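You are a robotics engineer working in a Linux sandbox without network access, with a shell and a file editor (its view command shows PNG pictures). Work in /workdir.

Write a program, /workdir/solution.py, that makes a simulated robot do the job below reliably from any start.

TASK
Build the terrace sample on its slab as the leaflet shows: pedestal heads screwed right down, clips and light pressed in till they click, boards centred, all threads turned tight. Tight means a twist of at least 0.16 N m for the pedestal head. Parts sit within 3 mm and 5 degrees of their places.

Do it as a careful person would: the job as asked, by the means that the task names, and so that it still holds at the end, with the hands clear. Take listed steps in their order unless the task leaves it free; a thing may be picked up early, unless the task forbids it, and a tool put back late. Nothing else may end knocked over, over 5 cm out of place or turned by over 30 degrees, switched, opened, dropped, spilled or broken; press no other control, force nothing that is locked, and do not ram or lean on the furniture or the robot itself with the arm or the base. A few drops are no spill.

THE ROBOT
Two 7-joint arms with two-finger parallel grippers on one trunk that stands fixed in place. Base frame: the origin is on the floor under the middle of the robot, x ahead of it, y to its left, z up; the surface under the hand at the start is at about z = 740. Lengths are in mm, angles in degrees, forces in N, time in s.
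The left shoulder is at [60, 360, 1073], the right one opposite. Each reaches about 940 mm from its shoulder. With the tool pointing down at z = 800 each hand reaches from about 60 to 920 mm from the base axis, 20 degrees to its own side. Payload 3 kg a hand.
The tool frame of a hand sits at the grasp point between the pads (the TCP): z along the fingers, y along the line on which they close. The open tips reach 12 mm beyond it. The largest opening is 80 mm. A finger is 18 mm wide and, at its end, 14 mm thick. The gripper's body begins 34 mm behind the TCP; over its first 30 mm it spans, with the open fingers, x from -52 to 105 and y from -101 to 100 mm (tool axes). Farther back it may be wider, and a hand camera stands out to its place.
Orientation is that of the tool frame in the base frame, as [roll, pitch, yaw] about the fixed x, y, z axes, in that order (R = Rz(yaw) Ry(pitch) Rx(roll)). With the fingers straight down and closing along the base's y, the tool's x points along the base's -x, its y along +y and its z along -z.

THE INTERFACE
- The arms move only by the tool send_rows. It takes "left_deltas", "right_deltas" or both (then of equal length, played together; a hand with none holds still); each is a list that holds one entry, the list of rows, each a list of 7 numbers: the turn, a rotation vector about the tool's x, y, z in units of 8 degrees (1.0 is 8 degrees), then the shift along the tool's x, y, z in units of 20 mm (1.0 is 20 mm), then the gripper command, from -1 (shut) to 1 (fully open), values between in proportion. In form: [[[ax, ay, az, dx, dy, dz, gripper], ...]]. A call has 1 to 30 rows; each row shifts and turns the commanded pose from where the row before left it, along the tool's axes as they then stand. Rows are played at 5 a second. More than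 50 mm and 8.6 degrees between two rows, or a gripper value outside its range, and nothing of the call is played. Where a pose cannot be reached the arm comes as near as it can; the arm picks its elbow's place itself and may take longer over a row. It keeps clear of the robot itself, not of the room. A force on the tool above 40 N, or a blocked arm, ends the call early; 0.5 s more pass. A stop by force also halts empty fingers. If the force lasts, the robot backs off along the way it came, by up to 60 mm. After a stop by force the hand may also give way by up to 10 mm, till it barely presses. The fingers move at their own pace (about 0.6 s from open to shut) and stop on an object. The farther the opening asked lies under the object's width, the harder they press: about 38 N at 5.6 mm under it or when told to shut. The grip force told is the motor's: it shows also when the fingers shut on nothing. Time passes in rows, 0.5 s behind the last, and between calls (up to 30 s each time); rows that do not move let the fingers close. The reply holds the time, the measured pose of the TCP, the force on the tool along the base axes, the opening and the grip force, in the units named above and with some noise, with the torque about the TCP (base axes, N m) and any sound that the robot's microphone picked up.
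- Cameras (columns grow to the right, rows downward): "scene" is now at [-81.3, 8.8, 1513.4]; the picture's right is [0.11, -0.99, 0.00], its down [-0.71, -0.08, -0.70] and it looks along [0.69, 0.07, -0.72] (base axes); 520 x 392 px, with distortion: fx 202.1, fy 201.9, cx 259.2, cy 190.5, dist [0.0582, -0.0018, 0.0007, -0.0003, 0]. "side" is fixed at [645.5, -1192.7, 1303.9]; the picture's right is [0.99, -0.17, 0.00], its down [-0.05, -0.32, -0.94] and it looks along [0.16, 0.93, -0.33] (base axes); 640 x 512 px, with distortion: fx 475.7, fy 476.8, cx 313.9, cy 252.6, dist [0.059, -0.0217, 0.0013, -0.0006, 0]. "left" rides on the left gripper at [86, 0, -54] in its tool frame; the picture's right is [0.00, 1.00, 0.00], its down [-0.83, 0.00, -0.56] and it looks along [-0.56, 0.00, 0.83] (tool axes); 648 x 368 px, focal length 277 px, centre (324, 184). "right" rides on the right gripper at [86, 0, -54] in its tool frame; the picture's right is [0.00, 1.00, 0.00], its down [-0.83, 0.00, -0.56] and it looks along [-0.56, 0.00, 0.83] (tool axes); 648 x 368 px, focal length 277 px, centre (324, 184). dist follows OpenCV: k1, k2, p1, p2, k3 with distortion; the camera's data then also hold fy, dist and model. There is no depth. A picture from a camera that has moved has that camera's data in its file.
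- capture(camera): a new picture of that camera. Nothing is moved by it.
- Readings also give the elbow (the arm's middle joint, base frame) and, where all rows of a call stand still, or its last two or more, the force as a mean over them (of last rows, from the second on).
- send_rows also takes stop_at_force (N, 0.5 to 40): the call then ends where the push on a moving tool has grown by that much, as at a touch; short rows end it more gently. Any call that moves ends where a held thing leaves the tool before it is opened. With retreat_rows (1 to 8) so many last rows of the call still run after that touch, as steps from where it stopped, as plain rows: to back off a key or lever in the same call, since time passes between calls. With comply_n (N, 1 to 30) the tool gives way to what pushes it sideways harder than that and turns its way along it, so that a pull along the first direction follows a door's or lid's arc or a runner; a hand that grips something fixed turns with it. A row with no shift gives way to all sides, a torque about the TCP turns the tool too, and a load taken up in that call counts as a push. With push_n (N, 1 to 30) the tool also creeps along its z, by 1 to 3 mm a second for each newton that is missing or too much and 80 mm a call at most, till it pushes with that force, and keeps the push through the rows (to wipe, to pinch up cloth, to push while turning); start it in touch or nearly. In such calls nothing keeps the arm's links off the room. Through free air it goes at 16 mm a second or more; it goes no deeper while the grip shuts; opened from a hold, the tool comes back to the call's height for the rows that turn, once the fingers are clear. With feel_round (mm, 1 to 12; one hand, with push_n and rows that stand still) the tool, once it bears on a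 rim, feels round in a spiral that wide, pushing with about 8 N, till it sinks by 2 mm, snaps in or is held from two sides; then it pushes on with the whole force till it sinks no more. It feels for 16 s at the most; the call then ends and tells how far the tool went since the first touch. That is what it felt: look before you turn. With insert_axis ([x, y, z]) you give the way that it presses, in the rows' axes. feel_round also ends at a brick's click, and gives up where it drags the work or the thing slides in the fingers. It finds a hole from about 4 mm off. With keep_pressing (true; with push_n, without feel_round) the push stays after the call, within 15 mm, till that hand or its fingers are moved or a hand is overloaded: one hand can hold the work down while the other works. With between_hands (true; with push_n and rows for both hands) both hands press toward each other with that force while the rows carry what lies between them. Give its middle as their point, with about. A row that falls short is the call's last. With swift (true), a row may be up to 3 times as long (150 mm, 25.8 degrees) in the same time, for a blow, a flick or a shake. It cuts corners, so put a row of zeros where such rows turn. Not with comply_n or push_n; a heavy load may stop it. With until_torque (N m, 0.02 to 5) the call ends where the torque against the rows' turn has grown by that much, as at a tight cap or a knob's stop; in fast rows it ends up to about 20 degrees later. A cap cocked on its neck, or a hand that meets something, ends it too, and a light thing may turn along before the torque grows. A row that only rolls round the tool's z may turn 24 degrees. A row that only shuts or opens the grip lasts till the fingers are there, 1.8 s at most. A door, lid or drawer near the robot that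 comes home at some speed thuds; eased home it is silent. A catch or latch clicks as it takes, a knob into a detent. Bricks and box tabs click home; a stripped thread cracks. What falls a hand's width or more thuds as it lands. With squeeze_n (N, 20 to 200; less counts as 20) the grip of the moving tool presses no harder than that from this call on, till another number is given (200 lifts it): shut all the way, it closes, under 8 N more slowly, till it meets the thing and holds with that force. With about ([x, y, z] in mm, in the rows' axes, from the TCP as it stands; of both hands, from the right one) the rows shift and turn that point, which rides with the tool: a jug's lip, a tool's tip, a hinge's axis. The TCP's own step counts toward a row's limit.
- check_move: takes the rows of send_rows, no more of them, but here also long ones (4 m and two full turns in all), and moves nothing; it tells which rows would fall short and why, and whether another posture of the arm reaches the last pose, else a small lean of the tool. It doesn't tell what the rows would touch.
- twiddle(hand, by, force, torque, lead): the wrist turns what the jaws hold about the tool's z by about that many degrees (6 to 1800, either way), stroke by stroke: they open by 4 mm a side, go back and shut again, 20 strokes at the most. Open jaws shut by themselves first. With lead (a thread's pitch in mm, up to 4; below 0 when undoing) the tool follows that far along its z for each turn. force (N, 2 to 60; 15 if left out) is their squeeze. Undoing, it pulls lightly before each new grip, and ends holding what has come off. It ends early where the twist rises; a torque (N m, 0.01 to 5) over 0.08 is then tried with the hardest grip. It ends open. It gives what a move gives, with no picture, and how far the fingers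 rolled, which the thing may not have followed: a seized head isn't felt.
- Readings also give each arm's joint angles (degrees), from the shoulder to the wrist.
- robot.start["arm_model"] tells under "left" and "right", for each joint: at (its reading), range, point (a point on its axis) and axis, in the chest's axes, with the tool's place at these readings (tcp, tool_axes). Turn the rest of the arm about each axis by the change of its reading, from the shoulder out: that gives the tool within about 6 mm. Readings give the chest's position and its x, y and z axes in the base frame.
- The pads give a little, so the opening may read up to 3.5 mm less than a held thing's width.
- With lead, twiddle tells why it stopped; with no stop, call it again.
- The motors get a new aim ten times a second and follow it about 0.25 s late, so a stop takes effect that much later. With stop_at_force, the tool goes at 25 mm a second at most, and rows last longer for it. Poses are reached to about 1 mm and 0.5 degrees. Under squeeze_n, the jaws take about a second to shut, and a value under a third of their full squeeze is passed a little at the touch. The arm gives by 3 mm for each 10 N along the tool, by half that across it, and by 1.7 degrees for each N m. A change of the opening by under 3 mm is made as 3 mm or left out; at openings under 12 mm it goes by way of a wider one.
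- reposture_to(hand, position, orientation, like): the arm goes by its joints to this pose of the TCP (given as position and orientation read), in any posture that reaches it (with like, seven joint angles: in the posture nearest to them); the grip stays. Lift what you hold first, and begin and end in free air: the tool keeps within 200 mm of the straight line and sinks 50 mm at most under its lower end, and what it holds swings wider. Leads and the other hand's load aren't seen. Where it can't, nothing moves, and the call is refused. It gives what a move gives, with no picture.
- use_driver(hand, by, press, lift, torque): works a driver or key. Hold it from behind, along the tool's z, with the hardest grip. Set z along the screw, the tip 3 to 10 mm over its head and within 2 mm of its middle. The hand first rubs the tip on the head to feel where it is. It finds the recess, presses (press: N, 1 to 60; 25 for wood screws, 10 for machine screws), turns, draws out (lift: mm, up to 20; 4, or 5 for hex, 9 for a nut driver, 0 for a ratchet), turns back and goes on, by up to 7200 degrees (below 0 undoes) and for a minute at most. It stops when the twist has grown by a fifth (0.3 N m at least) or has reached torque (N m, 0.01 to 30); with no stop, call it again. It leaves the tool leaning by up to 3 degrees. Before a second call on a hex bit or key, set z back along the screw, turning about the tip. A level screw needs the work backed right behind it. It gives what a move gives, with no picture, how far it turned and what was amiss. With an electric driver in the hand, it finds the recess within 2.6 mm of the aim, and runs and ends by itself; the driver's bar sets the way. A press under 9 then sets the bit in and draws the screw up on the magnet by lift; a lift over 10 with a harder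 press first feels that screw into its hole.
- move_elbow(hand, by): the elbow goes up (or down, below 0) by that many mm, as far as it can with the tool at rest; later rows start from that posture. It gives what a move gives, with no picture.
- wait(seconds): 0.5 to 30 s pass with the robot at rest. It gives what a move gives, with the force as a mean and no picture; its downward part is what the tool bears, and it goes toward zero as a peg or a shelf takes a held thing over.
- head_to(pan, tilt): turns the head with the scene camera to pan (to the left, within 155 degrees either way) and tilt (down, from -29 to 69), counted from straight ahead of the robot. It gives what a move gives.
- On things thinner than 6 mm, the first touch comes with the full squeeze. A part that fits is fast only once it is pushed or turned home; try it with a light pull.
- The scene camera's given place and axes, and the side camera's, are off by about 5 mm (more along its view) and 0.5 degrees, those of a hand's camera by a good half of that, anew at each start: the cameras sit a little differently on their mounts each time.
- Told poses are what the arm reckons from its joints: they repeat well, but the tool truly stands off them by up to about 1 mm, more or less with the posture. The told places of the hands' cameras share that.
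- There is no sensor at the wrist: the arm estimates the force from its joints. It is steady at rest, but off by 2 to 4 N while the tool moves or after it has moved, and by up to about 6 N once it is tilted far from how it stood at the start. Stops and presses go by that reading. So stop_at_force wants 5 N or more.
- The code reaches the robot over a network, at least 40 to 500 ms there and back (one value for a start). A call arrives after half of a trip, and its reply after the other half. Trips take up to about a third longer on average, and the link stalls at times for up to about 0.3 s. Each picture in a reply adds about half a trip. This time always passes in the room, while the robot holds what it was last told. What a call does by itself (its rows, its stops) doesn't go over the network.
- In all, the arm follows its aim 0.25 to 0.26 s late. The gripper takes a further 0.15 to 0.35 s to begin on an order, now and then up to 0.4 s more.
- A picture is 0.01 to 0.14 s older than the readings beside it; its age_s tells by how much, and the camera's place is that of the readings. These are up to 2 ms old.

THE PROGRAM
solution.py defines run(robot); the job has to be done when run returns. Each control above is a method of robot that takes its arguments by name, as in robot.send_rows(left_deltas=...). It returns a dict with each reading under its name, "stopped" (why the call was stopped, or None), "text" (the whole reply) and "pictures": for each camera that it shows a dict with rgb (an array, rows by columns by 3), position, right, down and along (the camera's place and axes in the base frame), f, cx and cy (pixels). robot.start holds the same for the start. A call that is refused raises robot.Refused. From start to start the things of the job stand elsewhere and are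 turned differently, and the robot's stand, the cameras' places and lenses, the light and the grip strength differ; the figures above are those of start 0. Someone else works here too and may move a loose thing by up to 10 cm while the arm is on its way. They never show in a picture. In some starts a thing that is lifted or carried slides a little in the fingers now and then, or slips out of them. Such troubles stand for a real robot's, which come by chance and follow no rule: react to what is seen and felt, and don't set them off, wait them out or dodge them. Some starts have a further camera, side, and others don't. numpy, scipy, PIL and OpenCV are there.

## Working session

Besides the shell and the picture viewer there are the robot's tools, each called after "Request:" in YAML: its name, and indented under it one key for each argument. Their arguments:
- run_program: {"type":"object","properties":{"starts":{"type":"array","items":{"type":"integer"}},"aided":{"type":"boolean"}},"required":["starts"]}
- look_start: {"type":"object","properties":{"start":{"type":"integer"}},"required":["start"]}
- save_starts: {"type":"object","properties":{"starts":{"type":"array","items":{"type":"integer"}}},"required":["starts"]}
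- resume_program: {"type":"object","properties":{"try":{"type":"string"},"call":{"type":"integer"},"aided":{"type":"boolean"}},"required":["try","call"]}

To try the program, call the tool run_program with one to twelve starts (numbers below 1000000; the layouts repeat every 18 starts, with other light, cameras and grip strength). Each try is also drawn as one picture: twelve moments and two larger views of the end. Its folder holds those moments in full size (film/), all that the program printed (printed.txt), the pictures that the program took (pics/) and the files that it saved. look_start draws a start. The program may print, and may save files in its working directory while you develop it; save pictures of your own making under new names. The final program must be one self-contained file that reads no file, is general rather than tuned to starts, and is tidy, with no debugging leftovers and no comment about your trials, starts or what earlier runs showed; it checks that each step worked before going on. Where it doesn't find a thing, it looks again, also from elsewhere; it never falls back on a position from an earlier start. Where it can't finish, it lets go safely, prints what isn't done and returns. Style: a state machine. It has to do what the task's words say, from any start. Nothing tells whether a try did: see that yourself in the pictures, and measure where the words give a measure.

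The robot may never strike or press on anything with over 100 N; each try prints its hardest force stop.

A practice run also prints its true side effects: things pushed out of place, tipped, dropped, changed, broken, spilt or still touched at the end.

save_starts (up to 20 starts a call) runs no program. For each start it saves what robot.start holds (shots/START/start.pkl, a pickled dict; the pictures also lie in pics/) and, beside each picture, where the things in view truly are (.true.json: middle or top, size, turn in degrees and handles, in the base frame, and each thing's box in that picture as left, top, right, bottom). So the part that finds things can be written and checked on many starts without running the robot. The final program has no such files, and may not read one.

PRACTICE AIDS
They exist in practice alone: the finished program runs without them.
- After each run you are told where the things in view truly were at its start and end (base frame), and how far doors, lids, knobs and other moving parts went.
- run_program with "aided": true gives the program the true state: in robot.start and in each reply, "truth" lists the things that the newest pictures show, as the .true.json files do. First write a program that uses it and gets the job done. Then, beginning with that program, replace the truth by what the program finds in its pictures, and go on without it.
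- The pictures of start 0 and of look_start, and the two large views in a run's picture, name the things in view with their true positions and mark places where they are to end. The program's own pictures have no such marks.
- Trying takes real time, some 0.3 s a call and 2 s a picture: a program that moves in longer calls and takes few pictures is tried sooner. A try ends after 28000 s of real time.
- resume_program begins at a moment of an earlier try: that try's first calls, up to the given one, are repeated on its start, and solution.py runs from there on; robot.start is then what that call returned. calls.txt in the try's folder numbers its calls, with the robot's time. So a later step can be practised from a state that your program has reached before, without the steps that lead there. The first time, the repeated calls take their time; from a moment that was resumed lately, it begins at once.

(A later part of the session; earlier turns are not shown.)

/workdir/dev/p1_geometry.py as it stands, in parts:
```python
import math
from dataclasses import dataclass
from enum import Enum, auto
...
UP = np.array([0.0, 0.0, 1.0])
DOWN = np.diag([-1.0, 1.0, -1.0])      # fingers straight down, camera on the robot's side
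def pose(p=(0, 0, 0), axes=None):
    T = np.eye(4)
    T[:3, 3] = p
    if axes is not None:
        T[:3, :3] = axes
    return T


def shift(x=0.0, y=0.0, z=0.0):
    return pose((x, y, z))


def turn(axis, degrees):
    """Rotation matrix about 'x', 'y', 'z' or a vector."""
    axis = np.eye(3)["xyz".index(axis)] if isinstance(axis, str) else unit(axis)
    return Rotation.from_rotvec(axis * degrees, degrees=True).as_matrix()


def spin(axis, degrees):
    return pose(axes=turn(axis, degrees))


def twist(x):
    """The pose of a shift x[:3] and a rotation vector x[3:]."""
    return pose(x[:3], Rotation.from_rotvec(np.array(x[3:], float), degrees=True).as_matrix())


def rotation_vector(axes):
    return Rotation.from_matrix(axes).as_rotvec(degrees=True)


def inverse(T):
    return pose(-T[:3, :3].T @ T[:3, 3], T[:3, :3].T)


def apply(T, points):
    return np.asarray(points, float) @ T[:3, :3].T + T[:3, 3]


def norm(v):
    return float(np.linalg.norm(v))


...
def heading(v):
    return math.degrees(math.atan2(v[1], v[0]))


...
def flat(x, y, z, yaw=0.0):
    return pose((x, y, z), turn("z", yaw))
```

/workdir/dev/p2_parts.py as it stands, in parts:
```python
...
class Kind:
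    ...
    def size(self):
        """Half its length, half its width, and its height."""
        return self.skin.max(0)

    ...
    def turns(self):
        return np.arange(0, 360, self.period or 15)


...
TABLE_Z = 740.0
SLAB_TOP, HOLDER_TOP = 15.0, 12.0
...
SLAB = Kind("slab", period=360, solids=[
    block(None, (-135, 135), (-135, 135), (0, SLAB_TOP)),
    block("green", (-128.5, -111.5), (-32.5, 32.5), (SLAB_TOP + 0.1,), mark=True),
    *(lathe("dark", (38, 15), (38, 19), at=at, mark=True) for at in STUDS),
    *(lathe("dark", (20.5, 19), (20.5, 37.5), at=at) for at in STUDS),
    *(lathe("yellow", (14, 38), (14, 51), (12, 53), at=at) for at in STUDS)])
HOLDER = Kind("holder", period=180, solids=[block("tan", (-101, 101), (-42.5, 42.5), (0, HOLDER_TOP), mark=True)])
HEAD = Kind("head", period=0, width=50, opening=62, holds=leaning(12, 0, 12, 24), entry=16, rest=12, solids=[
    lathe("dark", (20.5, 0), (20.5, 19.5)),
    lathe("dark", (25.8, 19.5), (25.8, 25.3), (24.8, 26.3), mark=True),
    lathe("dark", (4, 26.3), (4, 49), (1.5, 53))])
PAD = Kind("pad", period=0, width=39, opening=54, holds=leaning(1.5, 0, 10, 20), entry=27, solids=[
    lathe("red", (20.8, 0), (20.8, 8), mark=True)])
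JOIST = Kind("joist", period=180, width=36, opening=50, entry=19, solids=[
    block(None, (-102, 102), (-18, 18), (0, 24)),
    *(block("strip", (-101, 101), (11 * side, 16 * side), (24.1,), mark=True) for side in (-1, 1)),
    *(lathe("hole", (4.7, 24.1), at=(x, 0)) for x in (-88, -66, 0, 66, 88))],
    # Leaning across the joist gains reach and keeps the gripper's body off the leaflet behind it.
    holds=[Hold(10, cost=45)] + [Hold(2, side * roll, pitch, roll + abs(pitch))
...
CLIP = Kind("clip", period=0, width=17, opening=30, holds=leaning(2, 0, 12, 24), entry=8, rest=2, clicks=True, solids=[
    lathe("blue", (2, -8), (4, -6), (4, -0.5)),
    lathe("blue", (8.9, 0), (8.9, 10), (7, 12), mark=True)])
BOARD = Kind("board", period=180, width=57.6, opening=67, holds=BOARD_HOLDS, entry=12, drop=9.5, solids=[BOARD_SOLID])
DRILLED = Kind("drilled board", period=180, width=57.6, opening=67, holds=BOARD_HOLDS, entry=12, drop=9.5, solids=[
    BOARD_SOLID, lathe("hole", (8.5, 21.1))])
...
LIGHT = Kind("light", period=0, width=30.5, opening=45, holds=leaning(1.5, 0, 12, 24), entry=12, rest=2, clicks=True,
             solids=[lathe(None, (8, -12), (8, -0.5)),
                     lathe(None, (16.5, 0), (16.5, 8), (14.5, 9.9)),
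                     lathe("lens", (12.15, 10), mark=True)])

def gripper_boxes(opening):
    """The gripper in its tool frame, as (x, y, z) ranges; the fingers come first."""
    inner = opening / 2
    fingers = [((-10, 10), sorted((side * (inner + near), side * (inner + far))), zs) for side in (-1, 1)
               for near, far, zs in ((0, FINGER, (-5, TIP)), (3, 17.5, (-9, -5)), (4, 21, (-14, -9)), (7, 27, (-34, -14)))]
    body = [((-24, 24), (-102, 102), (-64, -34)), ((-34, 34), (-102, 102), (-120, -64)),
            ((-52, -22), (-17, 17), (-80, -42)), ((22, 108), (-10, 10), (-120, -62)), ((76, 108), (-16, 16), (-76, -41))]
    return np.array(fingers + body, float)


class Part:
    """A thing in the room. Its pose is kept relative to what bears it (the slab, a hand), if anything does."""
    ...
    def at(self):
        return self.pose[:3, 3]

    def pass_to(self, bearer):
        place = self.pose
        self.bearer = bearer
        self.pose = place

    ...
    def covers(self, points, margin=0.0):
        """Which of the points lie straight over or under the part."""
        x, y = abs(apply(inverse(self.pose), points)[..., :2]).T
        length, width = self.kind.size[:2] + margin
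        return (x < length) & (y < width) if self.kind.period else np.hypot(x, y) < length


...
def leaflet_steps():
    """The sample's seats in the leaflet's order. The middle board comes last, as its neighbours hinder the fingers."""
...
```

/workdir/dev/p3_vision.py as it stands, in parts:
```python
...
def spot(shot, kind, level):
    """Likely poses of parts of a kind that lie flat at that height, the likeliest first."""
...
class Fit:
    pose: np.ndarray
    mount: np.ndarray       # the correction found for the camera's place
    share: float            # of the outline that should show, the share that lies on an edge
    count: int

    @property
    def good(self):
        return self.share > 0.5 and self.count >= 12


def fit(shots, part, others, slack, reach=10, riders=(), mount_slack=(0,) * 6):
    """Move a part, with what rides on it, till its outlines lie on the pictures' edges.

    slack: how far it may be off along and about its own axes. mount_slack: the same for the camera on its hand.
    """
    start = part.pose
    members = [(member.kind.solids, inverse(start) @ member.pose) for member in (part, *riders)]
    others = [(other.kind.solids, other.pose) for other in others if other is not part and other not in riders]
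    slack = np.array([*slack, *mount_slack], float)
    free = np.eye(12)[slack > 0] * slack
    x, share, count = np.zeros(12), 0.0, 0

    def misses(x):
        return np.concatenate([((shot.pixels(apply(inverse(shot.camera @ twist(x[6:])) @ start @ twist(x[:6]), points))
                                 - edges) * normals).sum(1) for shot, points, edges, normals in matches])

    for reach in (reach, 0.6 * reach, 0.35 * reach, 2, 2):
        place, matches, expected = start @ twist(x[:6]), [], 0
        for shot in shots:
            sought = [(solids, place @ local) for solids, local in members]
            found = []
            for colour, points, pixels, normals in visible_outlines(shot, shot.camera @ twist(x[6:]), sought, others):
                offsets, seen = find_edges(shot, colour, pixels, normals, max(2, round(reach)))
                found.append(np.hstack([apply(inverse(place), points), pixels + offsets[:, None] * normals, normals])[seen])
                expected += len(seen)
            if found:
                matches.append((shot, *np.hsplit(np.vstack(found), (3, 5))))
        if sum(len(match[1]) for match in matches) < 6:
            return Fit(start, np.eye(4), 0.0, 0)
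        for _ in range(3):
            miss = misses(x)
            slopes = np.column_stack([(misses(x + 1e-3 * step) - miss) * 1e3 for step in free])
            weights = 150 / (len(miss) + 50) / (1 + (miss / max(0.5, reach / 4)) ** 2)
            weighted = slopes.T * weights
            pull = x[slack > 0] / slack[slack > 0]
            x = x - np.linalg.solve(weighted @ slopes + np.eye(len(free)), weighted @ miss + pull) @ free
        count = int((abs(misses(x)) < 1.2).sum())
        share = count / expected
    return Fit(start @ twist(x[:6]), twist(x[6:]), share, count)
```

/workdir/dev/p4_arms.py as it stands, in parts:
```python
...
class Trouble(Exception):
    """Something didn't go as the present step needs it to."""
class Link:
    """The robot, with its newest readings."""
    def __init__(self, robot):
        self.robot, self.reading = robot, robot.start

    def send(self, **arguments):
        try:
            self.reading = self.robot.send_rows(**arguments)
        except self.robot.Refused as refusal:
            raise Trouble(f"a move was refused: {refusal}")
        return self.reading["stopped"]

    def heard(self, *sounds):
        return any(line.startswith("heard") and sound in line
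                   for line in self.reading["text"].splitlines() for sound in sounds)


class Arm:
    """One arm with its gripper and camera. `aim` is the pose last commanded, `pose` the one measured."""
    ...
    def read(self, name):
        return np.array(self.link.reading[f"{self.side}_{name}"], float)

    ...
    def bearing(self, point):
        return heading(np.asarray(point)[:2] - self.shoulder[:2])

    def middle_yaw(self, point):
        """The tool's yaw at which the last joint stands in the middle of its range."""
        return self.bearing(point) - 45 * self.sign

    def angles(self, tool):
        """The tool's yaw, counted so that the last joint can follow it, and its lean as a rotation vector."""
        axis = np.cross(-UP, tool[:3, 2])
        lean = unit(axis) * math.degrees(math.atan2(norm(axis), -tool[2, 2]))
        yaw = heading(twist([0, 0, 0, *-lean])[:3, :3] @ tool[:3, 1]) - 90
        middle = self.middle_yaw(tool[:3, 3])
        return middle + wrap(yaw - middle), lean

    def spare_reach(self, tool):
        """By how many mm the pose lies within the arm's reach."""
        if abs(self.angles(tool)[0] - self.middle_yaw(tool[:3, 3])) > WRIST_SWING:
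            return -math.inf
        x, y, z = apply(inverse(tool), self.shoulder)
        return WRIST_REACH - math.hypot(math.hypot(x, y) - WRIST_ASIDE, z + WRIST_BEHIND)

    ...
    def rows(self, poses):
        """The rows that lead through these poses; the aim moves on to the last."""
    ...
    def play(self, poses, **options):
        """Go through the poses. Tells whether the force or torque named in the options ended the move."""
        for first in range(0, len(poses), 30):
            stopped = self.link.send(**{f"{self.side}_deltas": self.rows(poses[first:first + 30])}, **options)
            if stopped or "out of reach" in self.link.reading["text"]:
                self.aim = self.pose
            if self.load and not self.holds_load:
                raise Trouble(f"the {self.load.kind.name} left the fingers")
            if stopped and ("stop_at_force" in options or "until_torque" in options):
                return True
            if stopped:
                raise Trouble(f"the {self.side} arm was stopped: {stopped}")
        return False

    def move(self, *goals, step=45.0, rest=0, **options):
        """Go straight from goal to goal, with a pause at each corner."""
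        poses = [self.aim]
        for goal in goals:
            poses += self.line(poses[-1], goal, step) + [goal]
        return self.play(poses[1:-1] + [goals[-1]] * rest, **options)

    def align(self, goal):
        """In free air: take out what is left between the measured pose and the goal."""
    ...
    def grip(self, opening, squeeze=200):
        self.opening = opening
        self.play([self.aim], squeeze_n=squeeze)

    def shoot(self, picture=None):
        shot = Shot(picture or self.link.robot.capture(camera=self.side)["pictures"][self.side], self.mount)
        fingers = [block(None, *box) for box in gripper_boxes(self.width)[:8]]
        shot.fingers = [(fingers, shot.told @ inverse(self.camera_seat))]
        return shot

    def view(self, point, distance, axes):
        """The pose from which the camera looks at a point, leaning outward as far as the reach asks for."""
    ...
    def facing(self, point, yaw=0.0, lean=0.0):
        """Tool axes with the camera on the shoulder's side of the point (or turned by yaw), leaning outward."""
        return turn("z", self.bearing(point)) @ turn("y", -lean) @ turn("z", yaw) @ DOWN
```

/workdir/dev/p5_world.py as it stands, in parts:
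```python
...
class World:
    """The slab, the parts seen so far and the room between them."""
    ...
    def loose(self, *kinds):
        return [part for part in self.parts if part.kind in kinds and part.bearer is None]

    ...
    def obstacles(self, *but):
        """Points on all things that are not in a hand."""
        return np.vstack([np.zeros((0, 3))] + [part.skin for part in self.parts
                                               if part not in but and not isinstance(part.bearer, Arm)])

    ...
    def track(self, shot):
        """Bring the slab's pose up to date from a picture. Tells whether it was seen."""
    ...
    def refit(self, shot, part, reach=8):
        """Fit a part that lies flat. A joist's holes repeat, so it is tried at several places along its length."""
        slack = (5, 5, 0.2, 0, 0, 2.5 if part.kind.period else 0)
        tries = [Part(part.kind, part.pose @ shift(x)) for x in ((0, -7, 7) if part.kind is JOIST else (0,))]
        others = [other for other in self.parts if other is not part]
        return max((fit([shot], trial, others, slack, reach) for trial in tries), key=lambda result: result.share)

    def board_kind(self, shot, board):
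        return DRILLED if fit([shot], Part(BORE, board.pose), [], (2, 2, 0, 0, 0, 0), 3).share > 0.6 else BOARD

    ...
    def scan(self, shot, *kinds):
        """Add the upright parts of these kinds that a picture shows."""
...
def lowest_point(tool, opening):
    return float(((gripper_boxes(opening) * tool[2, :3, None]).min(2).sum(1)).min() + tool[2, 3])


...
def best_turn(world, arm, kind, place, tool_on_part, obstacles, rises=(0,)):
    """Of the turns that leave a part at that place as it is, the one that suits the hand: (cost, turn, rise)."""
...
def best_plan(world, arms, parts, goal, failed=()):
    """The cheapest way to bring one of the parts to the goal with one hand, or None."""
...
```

```bash
cd /workdir; grep -n "hardest" runs/008_start0/log.txt | head -2 | cut -c1-500; python3 - <<'EOF'
import re
p='dev/p3_vision.py'; s=open(p).read()
s=s.replace('''    share: float            # of the outline that should show, the share that lies on an edge
    count: int

    @property
    def good(self):
        return self.share > 0.5 and self.count >= 12
''','''    count: int              # of outline points that lie on an edge
    expected: int           # of outline points that should show

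    @property
    def share(self):
        return self.count / max(self.expected, 1)

    @property
    def good(self):
        return self.share > 0.5 and self.count >= 10
''')
s=s.replace("    x, share, count = np.zeros(12), 0.0, 0\n","    x = np.zeros(12)\n")
s=s.replace("return Fit(start, np.eye(4), 0.0, 0)","return Fit(start, np.eye(4), 0, expected)")
s=s.replace('''        count = int((abs(misses(x)) < 1.2).sum())
        share = count / expected
    return Fit(start @ twist(x[:6]), twist(x[6:]), share, count)''','''    return Fit(start @ twist(x[:6]), twist(x[6:]), int((abs(misses(x)) < 1.2).sum()), expected)''')
open(p,'w').write(s)

p='dev/p4_arms.py'; s=open(p).read()
s=s.replace('''        self.robot, self.reading = robot, robot.start

''','''        self.robot, self.reading = robot, robot.start
        self.snaps = 0      # how many clicks were heard

''')
s=s.replace('''        return self.reading["stopped"]

    def heard(self, *sounds):
        return any(line.startswith("heard") and sound in line
                   for line in self.reading["text"].splitlines() for sound in sounds)
''','''        self.snaps += any(line.startswith("heard") and ("snap" in line or "click" in line)
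                          for line in self.reading["text"].splitlines())
        return self.reading["stopped"]
''')
s=s.replace('''            if stopped and ("stop_at_force" in options or "until_torque" in options):
''','''            if stopped and "asked" in stopped:
''')
s=s.replace('''        for goal in goals:
            poses += self.line(poses[-1], goal, step) + [goal]
        return self.play(poses[1:-1] + [goals[-1]] * rest, **options)
''','''        for goal in goals:
            if not np.allclose(goal, poses[-1], atol=0.02):
                poses += self.line(poses[-1], goal, step) + [goal]
        return self.play(poses[1:-1] + [goals[-1]] * rest, **options)
''')
open(p,'w').write(s)

p='dev/p5_world.py'; s=open(p).read()
s=s.replace('''    def board_kind(self''','''    def review(self, shot, parts):
        """Bring loose parts up to date from a picture, and forget those that should show in it but don't."""
        for part in parts:
            result = self.refit(shot, part)
            if result.good:
                part.pose = result.pose
            elif result.expected >= 20 and result.share < 0.35:
                self.parts.remove(part)

    def board_kind(self''')
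open(p,'w').write(s)
EOF
cat > dev/p6_job.py <<'EOF'


# ---------------------------------------------------------------- the job

HOVER = 70.0            # how high over its place a part is held for a last look
CLEARANCE = 22.0        # between a travelling hand or its load and the things under it
TOUCH = 7.0             # N: the force at which a guarded move ends
PRESS_LIMIT = 33.0      # N
PITCH, STROKE = 4.0, 250.0
TIGHT = 0.35            # N m: twice what is asked, as the reading is noisy
CENTRED = 1.3           # mm
SETBACKS = 6            # how often one step may go wrong


class State(Enum):
    FIND_SLAB = auto()
    CALIBRATE = auto()
    SURVEY = auto()
    DRAW_SLAB = auto()
    CHOOSE = auto()
    SEARCH = auto()
    DRAG = auto()
    SIGHT = auto()
    GRASP = auto()
    CARRY = auto()
    LOWER = auto()
    PRESS = auto()
    RELEASE = auto()
    SCREW = auto()
    CHECK = auto()
    CENTRE = auto()
    RETURN_SLAB = auto()
    RECOVER = auto()
    GIVE_UP = auto()
    PARK = auto()
    DONE = auto()


class Job:
    """The state machine. Each state is the method of its name, which returns the next state or raises Trouble."""

    def __init__(self, robot):
        self.link = Link(robot)
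        self.arms = [Arm(self.link, side) for side in ("left", "right")]
        self.world = World()
        self.seats = leaflet_steps()
        self.stage = State.FIND_SLAB    # where to go on after a setback
        self.seat = self.plan = None    # the seat being filled, and how
        self.slab_home = None
        self.vacated = []               # (kind, place) of the parts taken so far
        self.failed = []                # (part, hold) of the grasps that went wrong
        self.setbacks = []
        self.shot = None

    def run(self):
        state = State.FIND_SLAB
        while state is not State.DONE:
            state = self.step(state)

    def step(self, state):
        try:
            return getattr(self, state.name.lower())()
        except Trouble as trouble:
            print(f"{state.name}: {trouble}")
            if state in (State.GIVE_UP, State.PARK):
                return State.PARK if state is State.GIVE_UP else State.DONE
            self.setbacks.append((self.stage, self.seat))
            return State.RECOVER if self.setbacks.count(self.setbacks[-1]) <= SETBACKS else State.GIVE_UP

    # ------------------------------------------------------------ moves and looks that several states share

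    def parking(self, arm):
        return pose((450, 480 * arm.sign, 1000), DOWN)

    def travel(self, arm, goal, rest=0):
        """Bring a hand to a pose, over everything that lies between."""
        ceiling = self.world.ceiling(arm.aim[:3, 3], goal[:3, 3]) + CLEARANCE
        load = arm.load.local if arm.load else None
        ends = []
        for tool in (arm.aim, goal):
            lowest = lowest_point(tool, arm.opening)
            if arm.load:
                lowest = min(lowest, apply(tool @ load, arm.load.kind.skin)[:, 2].min())
            ends.append(shift(z=max(0.0, ceiling - lowest)) @ tool)
        arm.move(*ends, goal, rest=rest)

    def make_room_for(self, arm):
        for other in self.arms:
            if other is not arm and norm((other.aim - self.parking(other))[:3, 3]) > 10:
                self.travel(other, self.parking(other))

    def look(self, arm, point, distance, axes=None):
        self.make_room_for(arm)
        self.travel(arm, arm.view(point, distance, arm.facing(point) if axes is None else axes), rest=2)
        self.shot = arm.shoot()
        return self.shot

    def nearer_arm(self, point):
        return min(self.arms, key=lambda arm: norm(point - arm.shoulder))

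    def overviews(self):
        """Pictures of the table, from several places and in several turns."""
        for x, y, distance, yaw in ((720, -260, 360, 0), (720, 370, 360, 0), (690, 60, 330, 0), (600, -230, 260, 30),
                                    (850, -300, 300, -25), (850, 380, 300, 25), (700, -480, 330, 0), (690, 60, 280, 70)):
            point = np.array([x, y, self.world.table])
            arm = self.nearer_arm(point)
            yield self.look(arm, point, distance, arm.facing(point, yaw, 20))

    def find_slab_again(self, arm):
        """Bring the slab's pose up to date from the newest picture, or else from a wider view."""
        if not self.world.track(self.shot) and not self.world.track(self.look(arm, self.world.slab.middle, 330)):
            raise Trouble("the slab can't be made out")

    def place_of(self, seat):
        return (seat.on.part if seat.on else self.world.slab).pose @ seat.local

    @property
    def goal(self):
        return self.place_of(self.seat) if self.plan.resting_place is None else self.plan.resting_place

    # ------------------------------------------------------------ getting ready

    def find_slab(self):
        first = [arm.shoot(self.link.robot.start["pictures"][arm.side]) for arm in self.arms]
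        for shot in itertools.chain(first, self.overviews()):
            for place in spot(shot, SLAB, TABLE_Z)[:2]:
                result = fit([shot], Part(SLAB, place), [], (8, 8, 0.5, 0, 0, 3))
                if result.good and result.count > 60:
                    self.world.slab = Part(SLAB, result.pose)
                    self.world.parts = [self.world.slab]
                    return State.CALIBRATE
        raise Trouble("the slab isn't to be seen")

    def calibrate(self):
        """Find how each camera truly sits on its hand, from three views of the slab."""
        slab = self.world.slab
        for arm, height_slack in zip(self.arms, (1.5, 0.3)):
            arm.mount = np.eye(4)
            shots = [self.look(arm, slab.middle, distance, arm.facing(slab.at, yaw * arm.sign, lean))
                     for yaw, lean, distance in ((60, 10, 230), (0, 15, 300), (-60, 0, 220))]
            result = fit(shots, slab, [], (8, 8, height_slack, 0, 0, 2), 12, mount_slack=(3, 3, 4, 0.6, 0.6, 0.6))
            if result.share < 0.65:
                raise Trouble("the views of the slab don't agree")
            slab.pose, arm.mount = result.pose, result.mount
        self.world.table, self.slab_home = slab.at[2], slab.pose
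        return State.SURVEY

    def survey(self):
        self.stage = State.SURVEY
        for shot in itertools.islice(self.overviews(), 2):
            self.world.scan(shot, *LOOSE_KINDS)
        return State.DRAW_SLAB

    def studs_in_reach(self, slab_place, spare):
        hold = HEAD.holds[0].tool(HEAD.opening)
        points = [(slab_place @ seat.local @ hold)[:3, 3] for seat in self.seats if seat.kind is HEAD]
        return all(max(arm.spare_reach(pose(point, arm.facing(point))) for arm in self.arms) > spare for point in points)

    def together(self, way, rows, **options):
        """Shift both hands alike. Tells whether the move was stopped."""
        deltas = {f"{arm.side}_deltas": arm.rows([pose(np.multiply(way, row / rows)) @ arm.aim for row in range(1, rows + 1)])
                  for arm in self.arms}
        stopped = self.link.send(**deltas, **options)
        if stopped:
            for arm in self.arms:
                arm.aim = arm.pose
        return bool(stopped)

    def draw_slab(self):
        """Draw the slab nearer by its two front pedestals, till an upright hand reaches every stud."""
        self.stage, slab = State.DRAW_SLAB, self.world.slab
        if self.studs_in_reach(slab.pose, 4):
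            return State.CHOOSE
        pull = next((mm for mm in range(10, 130, 5) if self.studs_in_reach(shift(-mm) @ slab.pose, 10)), 130)
        for arm in self.arms:
            over = slab.pose @ flat(-88, 80 * arm.sign, 90, -90 * arm.sign) @ pose(axes=DOWN)
            arm.opening = 58
            self.travel(arm, shift(y=120 * arm.sign, z=30) @ over)
            arm.move(over, rest=1)
        if self.together((0, 0, -47), 8, stop_at_force=TOUCH + 3):
            raise Trouble("a finger met a pedestal")
        for arm in self.arms:
            arm.opening = 0
        self.together((0, 0, 0), 4, squeeze_n=200)
        held = all(abs(arm.width - 41.5) < 4 for arm in self.arms)
        if held:
            self.together((-pull, 0, 0), pull // 5)
            slab.pose = shift(-pull) @ slab.pose
        for arm in self.arms:
            arm.opening = 58
        self.together((0, 0, 0), 4)
        self.together((0, 0, 60), 3)
        self.look(self.arms[1], slab.middle, 260)
        self.find_slab_again(self.arms[1])
        if not self.studs_in_reach(slab.pose, 4):
            raise Trouble("the slab didn't follow")
        return State.CHOOSE

    # ------------------------------------------------------------ fetching a part

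    def choose(self):
        """Pick the next seat, and the part, hand and hold for it."""
        self.stage, self.plan = State.CHOOSE, None
        self.seat = next((seat for seat in self.seats if seat.part is None), None)
        if self.seat is None:
            return State.CENTRE
        parts, goal = self.world.loose(self.seat.kind), self.place_of(self.seat)
        if not parts:
            return State.SEARCH
        self.plan = best_plan(self.world, self.arms, parts, goal, self.failed)
        if self.plan is None and self.seat.kind is not JOIST:
            self.plan = self.relay_plan(parts, goal)
        return State.SIGHT if self.plan else State.DRAG

    def resting_places(self, kind):
        """Free places where a part can be put down: on the slab's middle, or where its like was taken from."""
        places = [self.world.slab.pose @ shift(z=SLAB_TOP)] if kind in (HEAD, PAD) else []
        places += [place for taken, place in self.vacated if taken is kind]
        points = self.world.obstacles()
        return [place for place in places if not Part(kind, place).covers(points[points[:, 2] > place[2, 3] + 3], 4).any()]

    def relay_plan(self, parts, goal):
        """Where no hand reaches both a part and its seat: a plan to put it down where the other hand can take it."""
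        kind = self.seat.kind
        for place in self.resting_places(kind):
            if best_plan(self.world, self.arms, [Part(kind, place)], goal):
                plan = best_plan(self.world, self.arms, parts, place, self.failed)
                if plan:
                    plan.resting_place = place
                    return plan
        return None

    def search(self):
        world, kind = self.world, self.seat.kind
        for shot in self.overviews():
            world.review(shot, world.loose(*LOOSE_KINDS))
            world.scan(shot, *LOOSE_KINDS)
            if world.loose(kind):
                return State.CHOOSE
        raise Trouble(f"no {kind.name} is to be seen")

    def find_again(self, arm, part, axes=None):
        """Look closely at a loose part and its neighbours. Tells whether it is still there."""
        world = self.world
        shot = self.look(arm, part.middle, viewing_distance(part.kind), axes)
        near = [other for other in world.loose(*LOOSE_KINDS) if other is not part and norm(other.at - part.at) < 150]
        world.review(shot, near)
        result = world.refit(shot, part, 12)
        if result.good:
            part.pose = result.pose
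            if part.kind in (BOARD, DRILLED):
                part.kind = world.board_kind(shot, part)
        else:
            world.parts.remove(part)
        if any(thing not in world.parts for thing in (part, *near)):
            world.scan(shot, *LOOSE_KINDS)
        return result.good

    def drag(self):
        """Draw a part that can't be grasped where it lies toward the robot, with the fingertips on its top."""
        part = max(self.world.loose(self.seat.kind), key=lambda part: norm(part.at - self.nearer_arm(part.at).shoulder))
        arm = self.nearer_arm(part.at)
        if not self.find_again(arm, part):
            raise Trouble(f"the {part.kind.name} isn't where it was")
        before = part.at
        away = turn("z", arm.bearing(before))[:, 0]
        if part.kind.period:
            away = part.pose[:3, 1] * np.sign(part.pose[:3, 1] @ away)
        arm.opening = 60 if part.kind.period else 0
        touch = pose(before + 4 * away + (part.kind.size[2] + 15) * UP, turn("z", heading(away)) @ turn("y", -35) @ DOWN)
        if arm.spare_reach(touch) < -5:
            raise Trouble(f"the {part.kind.name} is out of reach")
        self.travel(arm, shift(z=15) @ touch)
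        if arm.move(shift(z=-8) @ touch, step=2, stop_at_force=TOUCH):
            arm.move(shift(z=-9) @ arm.aim, step=4)
            arm.move(pose(-35 * away) @ arm.aim, step=4)
        arm.move(shift(z=30) @ arm.aim, step=10)
        part.pose = pose(-20 * away) @ part.pose
        if not self.find_again(arm, part) or norm(part.at - before) < 6:
            raise Trouble(f"the {part.kind.name} didn't follow the fingers")
        return State.CHOOSE

    def sight(self):
        """See from close by where the part lies now, and settle on the hold."""
        plan, kind = self.plan, self.plan.part.kind
        plan.arm.opening = kind.opening
        if not self.find_again(plan.arm, plan.part, plan.tool[:3, :3]) or plan.part.kind is not kind:
            raise Trouble(f"the {kind.name} isn't where it was")
        better = best_plan(self.world, [plan.arm], [plan.part], self.goal, self.failed)
        if better is None:
            raise Trouble(f"the fingers have no room at the {kind.name}")
        plan.hold, plan.turn = better.hold, better.turn
        return State.GRASP

    def grasp(self):
        plan, arm, part = self.plan, self.plan.arm, self.plan.part
        self.failed.append((part, plan.hold))
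        tool, way = plan.tool, part.kind.size[2] - plan.hold.tips + 10
        arm.move(tool @ shift(z=-way), step=25, rest=1)
        arm.align(tool @ shift(z=-way))
        if arm.move(tool, step=5, stop_at_force=TOUCH) and norm(arm.pose[:3, 3] - tool[:3, 3]) > 2:
            raise Trouble(f"a finger met something beside the {part.kind.name}")
        arm.grip(0)
        if abs(arm.width - part.kind.width) > 3.5:
            raise Trouble(f"the jaws didn't close on the {part.kind.name}")
        self.failed.pop()
        self.vacated.append((part.kind, part.pose))
        part.pose = part.pose @ spin("z", plan.turn)
        part.pass_to(arm)
        part.local = shift(y=-apply(part.local, (0, 0, plan.hold.tips + 7))[1]) @ part.local
        arm.load = part
        arm.move(shift(z=25) @ arm.aim, step=12)
        return State.CARRY

    # ------------------------------------------------------------ putting it in its place

    def home_tool(self):
        """The tool's pose with its load at the goal, and how far over that the fingers have to stay."""
        arm, part = self.plan.arm, self.plan.part
        on_part = inverse(part.local)
        cost, angle, rise = best_turn(self.world, arm, part.kind, self.goal, on_part, self.world.obstacles(),
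                                      {0, part.kind.drop})
        if cost == math.inf:
            raise Trouble(f"the {arm.side} hand has no room at the {part.kind.name}'s place")
        self.plan.turn = angle
        return self.goal @ spin("z", angle) @ on_part, rise

    def carry(self):
        """Bring the part over its place, and see both of them in one picture."""
        world, arm, part = self.world, self.plan.arm, self.plan.part
        tool, _ = self.home_tool()
        aside = np.zeros(3)
        if part.kind.period:
            across = self.goal[:3, 1]
            aside = 80 * across * np.sign(across @ (arm.shoulder - self.goal[:3, 3]))
        self.travel(arm, pose(aside + HOVER * UP) @ tool, rest=2)
        self.shot = arm.shoot()
        part.pose = world.fit_in_hand(self.shot, part)
        self.find_slab_again(arm)
        if self.seat.on and self.plan.resting_place is None:
            world.refine(self.shot, self.seat.on.part)
        return State.LOWER

    def lower(self):
        """Let the part down till it bears. Where it stands on a rim, try a little to each side."""
        arm, kind = self.plan.arm, self.plan.part.kind
        tool, rise = self.home_tool()
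        rest = kind.rest if self.plan.resting_place is None else 0
        self.link.snaps = 0
        arm.move(shift(z=kind.entry + 30) @ tool, step=30)
        for x, y in ((0, 0), (2, 0), (-2, 0), (0, 2), (0, -2)):
            aimed = pose(tool[:3, :3] @ (x, y, 0) * (1, 1, 0)) @ tool
            arm.move(shift(z=kind.entry + 5) @ aimed, step=15, rest=1)
            arm.align(shift(z=kind.entry + 5) @ aimed)
            self.free_force = arm.read("force")
            arm.move(shift(z=rise - 3) @ aimed, step=2.5, stop_at_force=TOUCH)
            if arm.pose[2, 3] - tool[2, 3] < rest + rise + 1.8:
                return State.PRESS if kind.clicks and self.plan.resting_place is None else State.RELEASE
            arm.move(shift(z=kind.entry + 5) @ aimed, step=10)
        raise Trouble(f"the {kind.name} doesn't go into its place")

    def press(self):
        """Press till it clicks. Under load the hand drifts away from its shoulder, so it is steered against that."""
        arm = self.plan.arm
        inward = -turn("z", arm.bearing(arm.pose[:3, 3]))[:, 0]
        for _ in range(12):
            force = arm.read("force") - self.free_force
            if self.link.snaps or force[2] > PRESS_LIMIT:
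                break
            arm.move(pose(2.5 * (0.15 * inward - UP) + 0.08 * force * (1, 1, 0)) @ arm.aim)
        arm.move(arm.pose, step=8)
        if not self.link.snaps:
            raise Trouble(f"the {arm.load.kind.name} didn't click")
        return State.RELEASE

    def release(self):
        arm, part = self.plan.arm, self.plan.part
        seated = self.plan.resting_place is None
        arm.load = None
        part.pass_to(self.world.slab if seated else None)
        arm.grip(part.kind.opening)
        if seated and part.kind is HEAD:
            return State.SCREW
        part.pose = self.goal @ spin("z", self.plan.turn)
        arm.move(arm.aim @ shift(z=-35), step=18)
        return State.CHECK if seated else State.CHOOSE

    def screw(self):
        """Turn the head down stroke by stroke, with a grip so light that it slips before the slab would turn."""
        arm, head = self.plan.arm, self.plan.part
        lowest = (self.goal @ HEAD.holds[0].tool(HEAD.opening))[:3, 3]
        height = head.at[2] - self.goal[2, 3]
        head.pose = self.goal
        start = turn("z", arm.middle_yaw(lowest) + STROKE / 2) @ DOWN
        arm.move(pose(lowest + height * UP, arm.facing(lowest, arm.angles(arm.aim)[0] - arm.bearing(lowest))))
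        for _ in range(8):
            arm.roll(arm.angles(arm.aim)[0] - arm.angles(pose(lowest, start))[0])
            arm.align(pose(lowest + max(height, 0) * UP, start))
            arm.grip(0, squeeze=20)
            if abs(arm.width - HEAD.width) > 3.5:
                raise Trouble("the jaws didn't close on the head")
            stopped = arm.roll(STROKE, PITCH, until_torque=0.45)
            height = arm.aim[2, 3] - lowest[2]
            if stopped:
                arm.roll(6, step=2, rest=3)
            torque = arm.read("wrist_torque")[2]
            arm.grip(HEAD.opening)
            if stopped and torque - arm.read("wrist_torque")[2] > TIGHT:
                arm.move(shift(z=55) @ arm.pose, step=18)
                return State.CHECK
        raise Trouble("the head doesn't get tight")

    def check(self):
        """See that the part sits where it belongs."""
        world, arm, part = self.world, self.plan.arm, self.plan.part
        self.look(arm, part.middle, viewing_distance(part.kind), arm.aim[:3, :3] if part.kind.period else None)
        self.find_slab_again(arm)
        result = fit([self.shot], part, world.parts, (2, 2, 1, 0, 0, 1.5 if part.kind.period else 0), 10)
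        miss = (inverse(part.pose) @ result.pose)[:3, 3]
        if part.kind in (BOARD, DRILLED):
            miss[0] = 0
        if not result.good or norm(miss) > 2.5:
            raise Trouble(f"the {part.kind.name} doesn't sit in its place")
        self.seat.part = part
        world.refine(self.shot, part)
        if part.kind in (BOARD, DRILLED):
            self.centre_board(self.seat)
        return State.CHOOSE

    def centre_board(self, seat):
        """Push a board along its clips till both ends stand out alike."""
        world, board = self.world, seat.part
        for attempt in range(4):
            result = fit([self.shot], board, world.parts, (5, 1, 0.3, 0, 0, 0.7), 10, riders=self.riders(seat))
            if not result.good:
                raise Trouble(f"the {board.kind.name} can't be made out")
            self.shift_with_riders(seat, result.pose)
            place = self.place_of(seat)
            off = (inverse(place) @ board.pose)[0, 3]
            if abs(off) < CENTRED:
                return
            outward = place[:3, 0] * np.sign(off)
            end = place[:3, 3] + outward * (BOARD.size[0] + 9 - 0.4 * attempt) + 20 * UP
            arm = self.nearer_arm(end)
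            tool = pose(end, turn("z", heading(outward) + 180) @ DOWN)
            self.make_room_for(arm)
            arm.opening = 0
            beside = pose(outward * (abs(off) + 6)) @ tool
            self.travel(arm, shift(z=25) @ beside)
            if arm.move(beside, step=5, stop_at_force=TOUCH):
                raise Trouble(f"a finger met the {board.kind.name}")
            arm.align(beside)
            arm.move(tool, step=1.5, rest=1)
            arm.move(beside, shift(z=40) @ beside, step=15)
            self.shift_with_riders(seat, pose(-abs(off) * outward) @ board.pose)
            arm.opening = BOARD.opening
            self.look(arm, board.middle, viewing_distance(BOARD), tool[:3, :3])
            self.find_slab_again(arm)
        raise Trouble(f"the {board.kind.name} isn't centred")

    def riders(self, seat):
        return [other.part for other in self.seats if other.on is seat and other.part]

    def shift_with_riders(self, seat, place):
        change = place @ inverse(seat.part.pose)
        for part in (seat.part, *self.riders(seat)):
            part.pose = change @ part.pose

    # ------------------------------------------------------------ finishing

    def centre(self):
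        """A last look at the boards, which pressing in the light may have shifted."""
        self.stage = State.CENTRE
        slab = self.world.slab
        arm = self.nearer_arm(slab.at)
        self.look(arm, slab.at + 105 * UP, 290, slab.pose[:3, :3] @ turn("z", -90 * arm.sign) @ DOWN)
        self.find_slab_again(arm)
        for seat in self.seats:
            if seat.kind in (BOARD, DRILLED):
                self.centre_board(seat)
        return State.RETURN_SLAB

    def return_slab(self):
        """Push the slab back to about where it stood."""
        self.stage, slab = State.RETURN_SLAB, self.world.slab
        way = (inverse(slab.pose) @ self.slab_home)[0, 3]
        if way < 30:
            return State.PARK
        arm = self.nearer_arm(slab.at)
        self.make_room_for(arm)
        behind = slab.pose @ pose((-SLAB.size[0] - 17, 0, 17), turn("y", -12) @ DOWN)
        arm.opening = 80
        self.travel(arm, slab.pose @ shift(-25, 0, 35) @ inverse(slab.pose) @ behind)
        if arm.move(behind, step=5, stop_at_force=TOUCH):
            raise Trouble("a finger met the slab")
        ahead = slab.pose[:3, 0]
        arm.move(pose((way - 5) * ahead) @ behind, step=4)
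        arm.move(pose(-25 * ahead + 15 * UP) @ arm.aim, step=15)
        slab.pose = pose((way - 15) * ahead) @ slab.pose
        self.look(arm, slab.middle, 330)
        self.find_slab_again(arm)
        if norm(slab.at - self.slab_home[:3, 3]) > 35:
            raise Trouble("the slab didn't go back")
        return State.PARK

    def recover(self):
        """Get the hands free after a setback, and take up the step again."""
        for arm in self.arms:
            arm.aim = arm.pose
            if arm.holds_load:
                arm.move(shift(z=30) @ arm.aim, step=10)
                return State.CARRY
            if arm.load:
                self.world.parts.remove(arm.load)
                arm.load = None
            if arm.width > 5 and arm.opening < arm.width - 2:
                arm.grip(min(80, arm.width + 10))
            if arm.aim[2, 3] < self.world.table + 170:
                arm.move(arm.aim @ shift(z=-50), step=15)
        if self.plan and self.plan.part.bearer is self.world.slab and self.seat.part is None:
            self.plan.part.pass_to(None)
        return self.stage

    def give_up(self):
        """Put down what is held, and tell what is left undone."""
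        left = [seat.kind.name for seat in self.seats if seat.part is None]
        print("Not done:", ", ".join(left) or {State.CENTRE: "centring the boards"}.get(self.stage, "putting the slab back"))
        for arm in self.arms:
            arm.aim = arm.pose
            if arm.holds_load:
                self.plan.resting_place = self.vacated[-1][1]
                tool, _ = self.home_tool()
                self.travel(arm, shift(z=25) @ tool)
                arm.move(shift(z=-3) @ tool, step=3, stop_at_force=TOUCH)
            arm.load = None
            arm.grip(min(80, arm.width + 10))
        return State.PARK

    def park(self):
        for arm in self.arms:
            self.travel(arm, self.parking(arm))
        return State.DONE


def viewing_distance(kind):
    return 260 if kind.period else 155


def run(robot):
    Job(robot).run()
EOF
python3 - <<'EOF'
p='/workdir/dev/p1_geometry.py'; s=open(p).read()
s=s.replace("import math\n","import itertools\nimport math\n"); open(p,'w').write(s)
p='/workdir/dev/p2_parts.py'; s=open(p).read()
s=s.replace('''

def gripper_boxes''','''LOOSE_KINDS = (HOLDER, HEAD, PAD, JOIST, BOARD, DRILLED, CLIP, LIGHT)


def gripper_boxes''').replace("mark=True)])\nLOOSE","mark=True)])\nLOOSE"); open(p,'w').write(s)
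p='/workdir/dev/p5_world.py'; s=open(p).read()
s=s.replace('''    def review(self''','''    def refine(self, shot, part):
        """Take up the play that a mounted joist or board has on its guides."""
        if part.kind.period:
            riders = [other for other in self.mounted if other.kind.clicks and part.kind in (JOIST, DRILLED)
                      and abs(other.at[2] - part.at[2] - part.kind.size[2]) < 3 and part.covers(other.at)]
            result = fit([shot], part, self.parts, (0.7 if part.kind is JOIST else 2, 0.7, 0, 0, 0, 0.4), 5, riders)
            if result.good:
                change = result.pose @ inverse(part.pose)
                for member in (part, *riders):
                    member.pose = change @ member.pose

    def fit_in_hand(self, shot, part):
        """Where a held part is: as it was grasped, unless the picture shows that it has shifted in the fingers."""
        others = [other for other in self.parts if other is not part]
        if part.kind is JOIST:
            roll = rotation_vector((part.local @ pose(axes=DOWN))[:3, :3])[0]
            tries = [Part(JOIST, part.pose @ shift(z=17) @ spin("x", share * roll) @ shift(z=-17)) for share in (0, 0.5, 1)]
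            results = [fit([shot], trial, others, (1.5, 1.5, 2, 5, 2, 0.7), 14) for trial in tries]
        elif part.kind.period:
            results = [fit([shot], part, others, (0.5, 0.5, 1, 1, 1.5, 0.5), 8)]
        else:
            results = [fit([shot], part, others, (0.7, 0.4, 0.7, 0.5, 1, 0), 8)]
        best = max(results, key=lambda result: result.share)
        return best.pose if best.good else part.pose

    def review(self''')
open(p,'w').write(s)
EOF
sed -n 105,112p dev/p2_parts.py
```

```text
1:move right [ 710.  -286.5  753.5] t 5.6 [ 710.  -285.8  758.3] [179.9, 0.0, -180.0] F [ 0.8 -1.5  1.2] T [0.2, 0.02, 0.08] w 56.0 0.1 J7 7.9 ['stops so far: 1, the hardest at 63 N', 'stopped in row 6 (right hand): the force on the tool passed its limit at 63 N (the readings are from after the stop); the commanded pose is now the measured one']
2:shut t 7.4 [ 709.8 -285.7  758.2] [179.8, 0.0, 180.0] F [ 0.6 -1.5  0.9] T [0.22, 0.0, 0.08] w 38.4 38.1 J7 7.9 ['stops so far: 1, the hardest at 63 N']
DRILLED = Kind("drilled board", period=180, width=57.6, opening=67, holds=BOARD_HOLDS, entry=12, drop=9.5, solids=[
    BOARD_SOLID, lathe("hole", (8.5, 21.1))])
BORE = Kind("bore", period=0, solids=DRILLED.solids[1:])
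LIGHT = Kind("light", period=0, width=30.5, opening=45, holds=leaning(1.5, 0, 12, 24), entry=12, rest=2, clicks=True,
             solids=[lathe(None, (8, -12), (8, -0.5)),
                     lathe(None, (16.5, 0), (16.5, 8), (14.5, 9.9)),
                     lathe("lens", (12.15, 10), mark=True)])
LOOSE_KINDS = (HOLDER, HEAD, PAD, JOIST, BOARD, DRILLED, CLIP, LIGHT)
```

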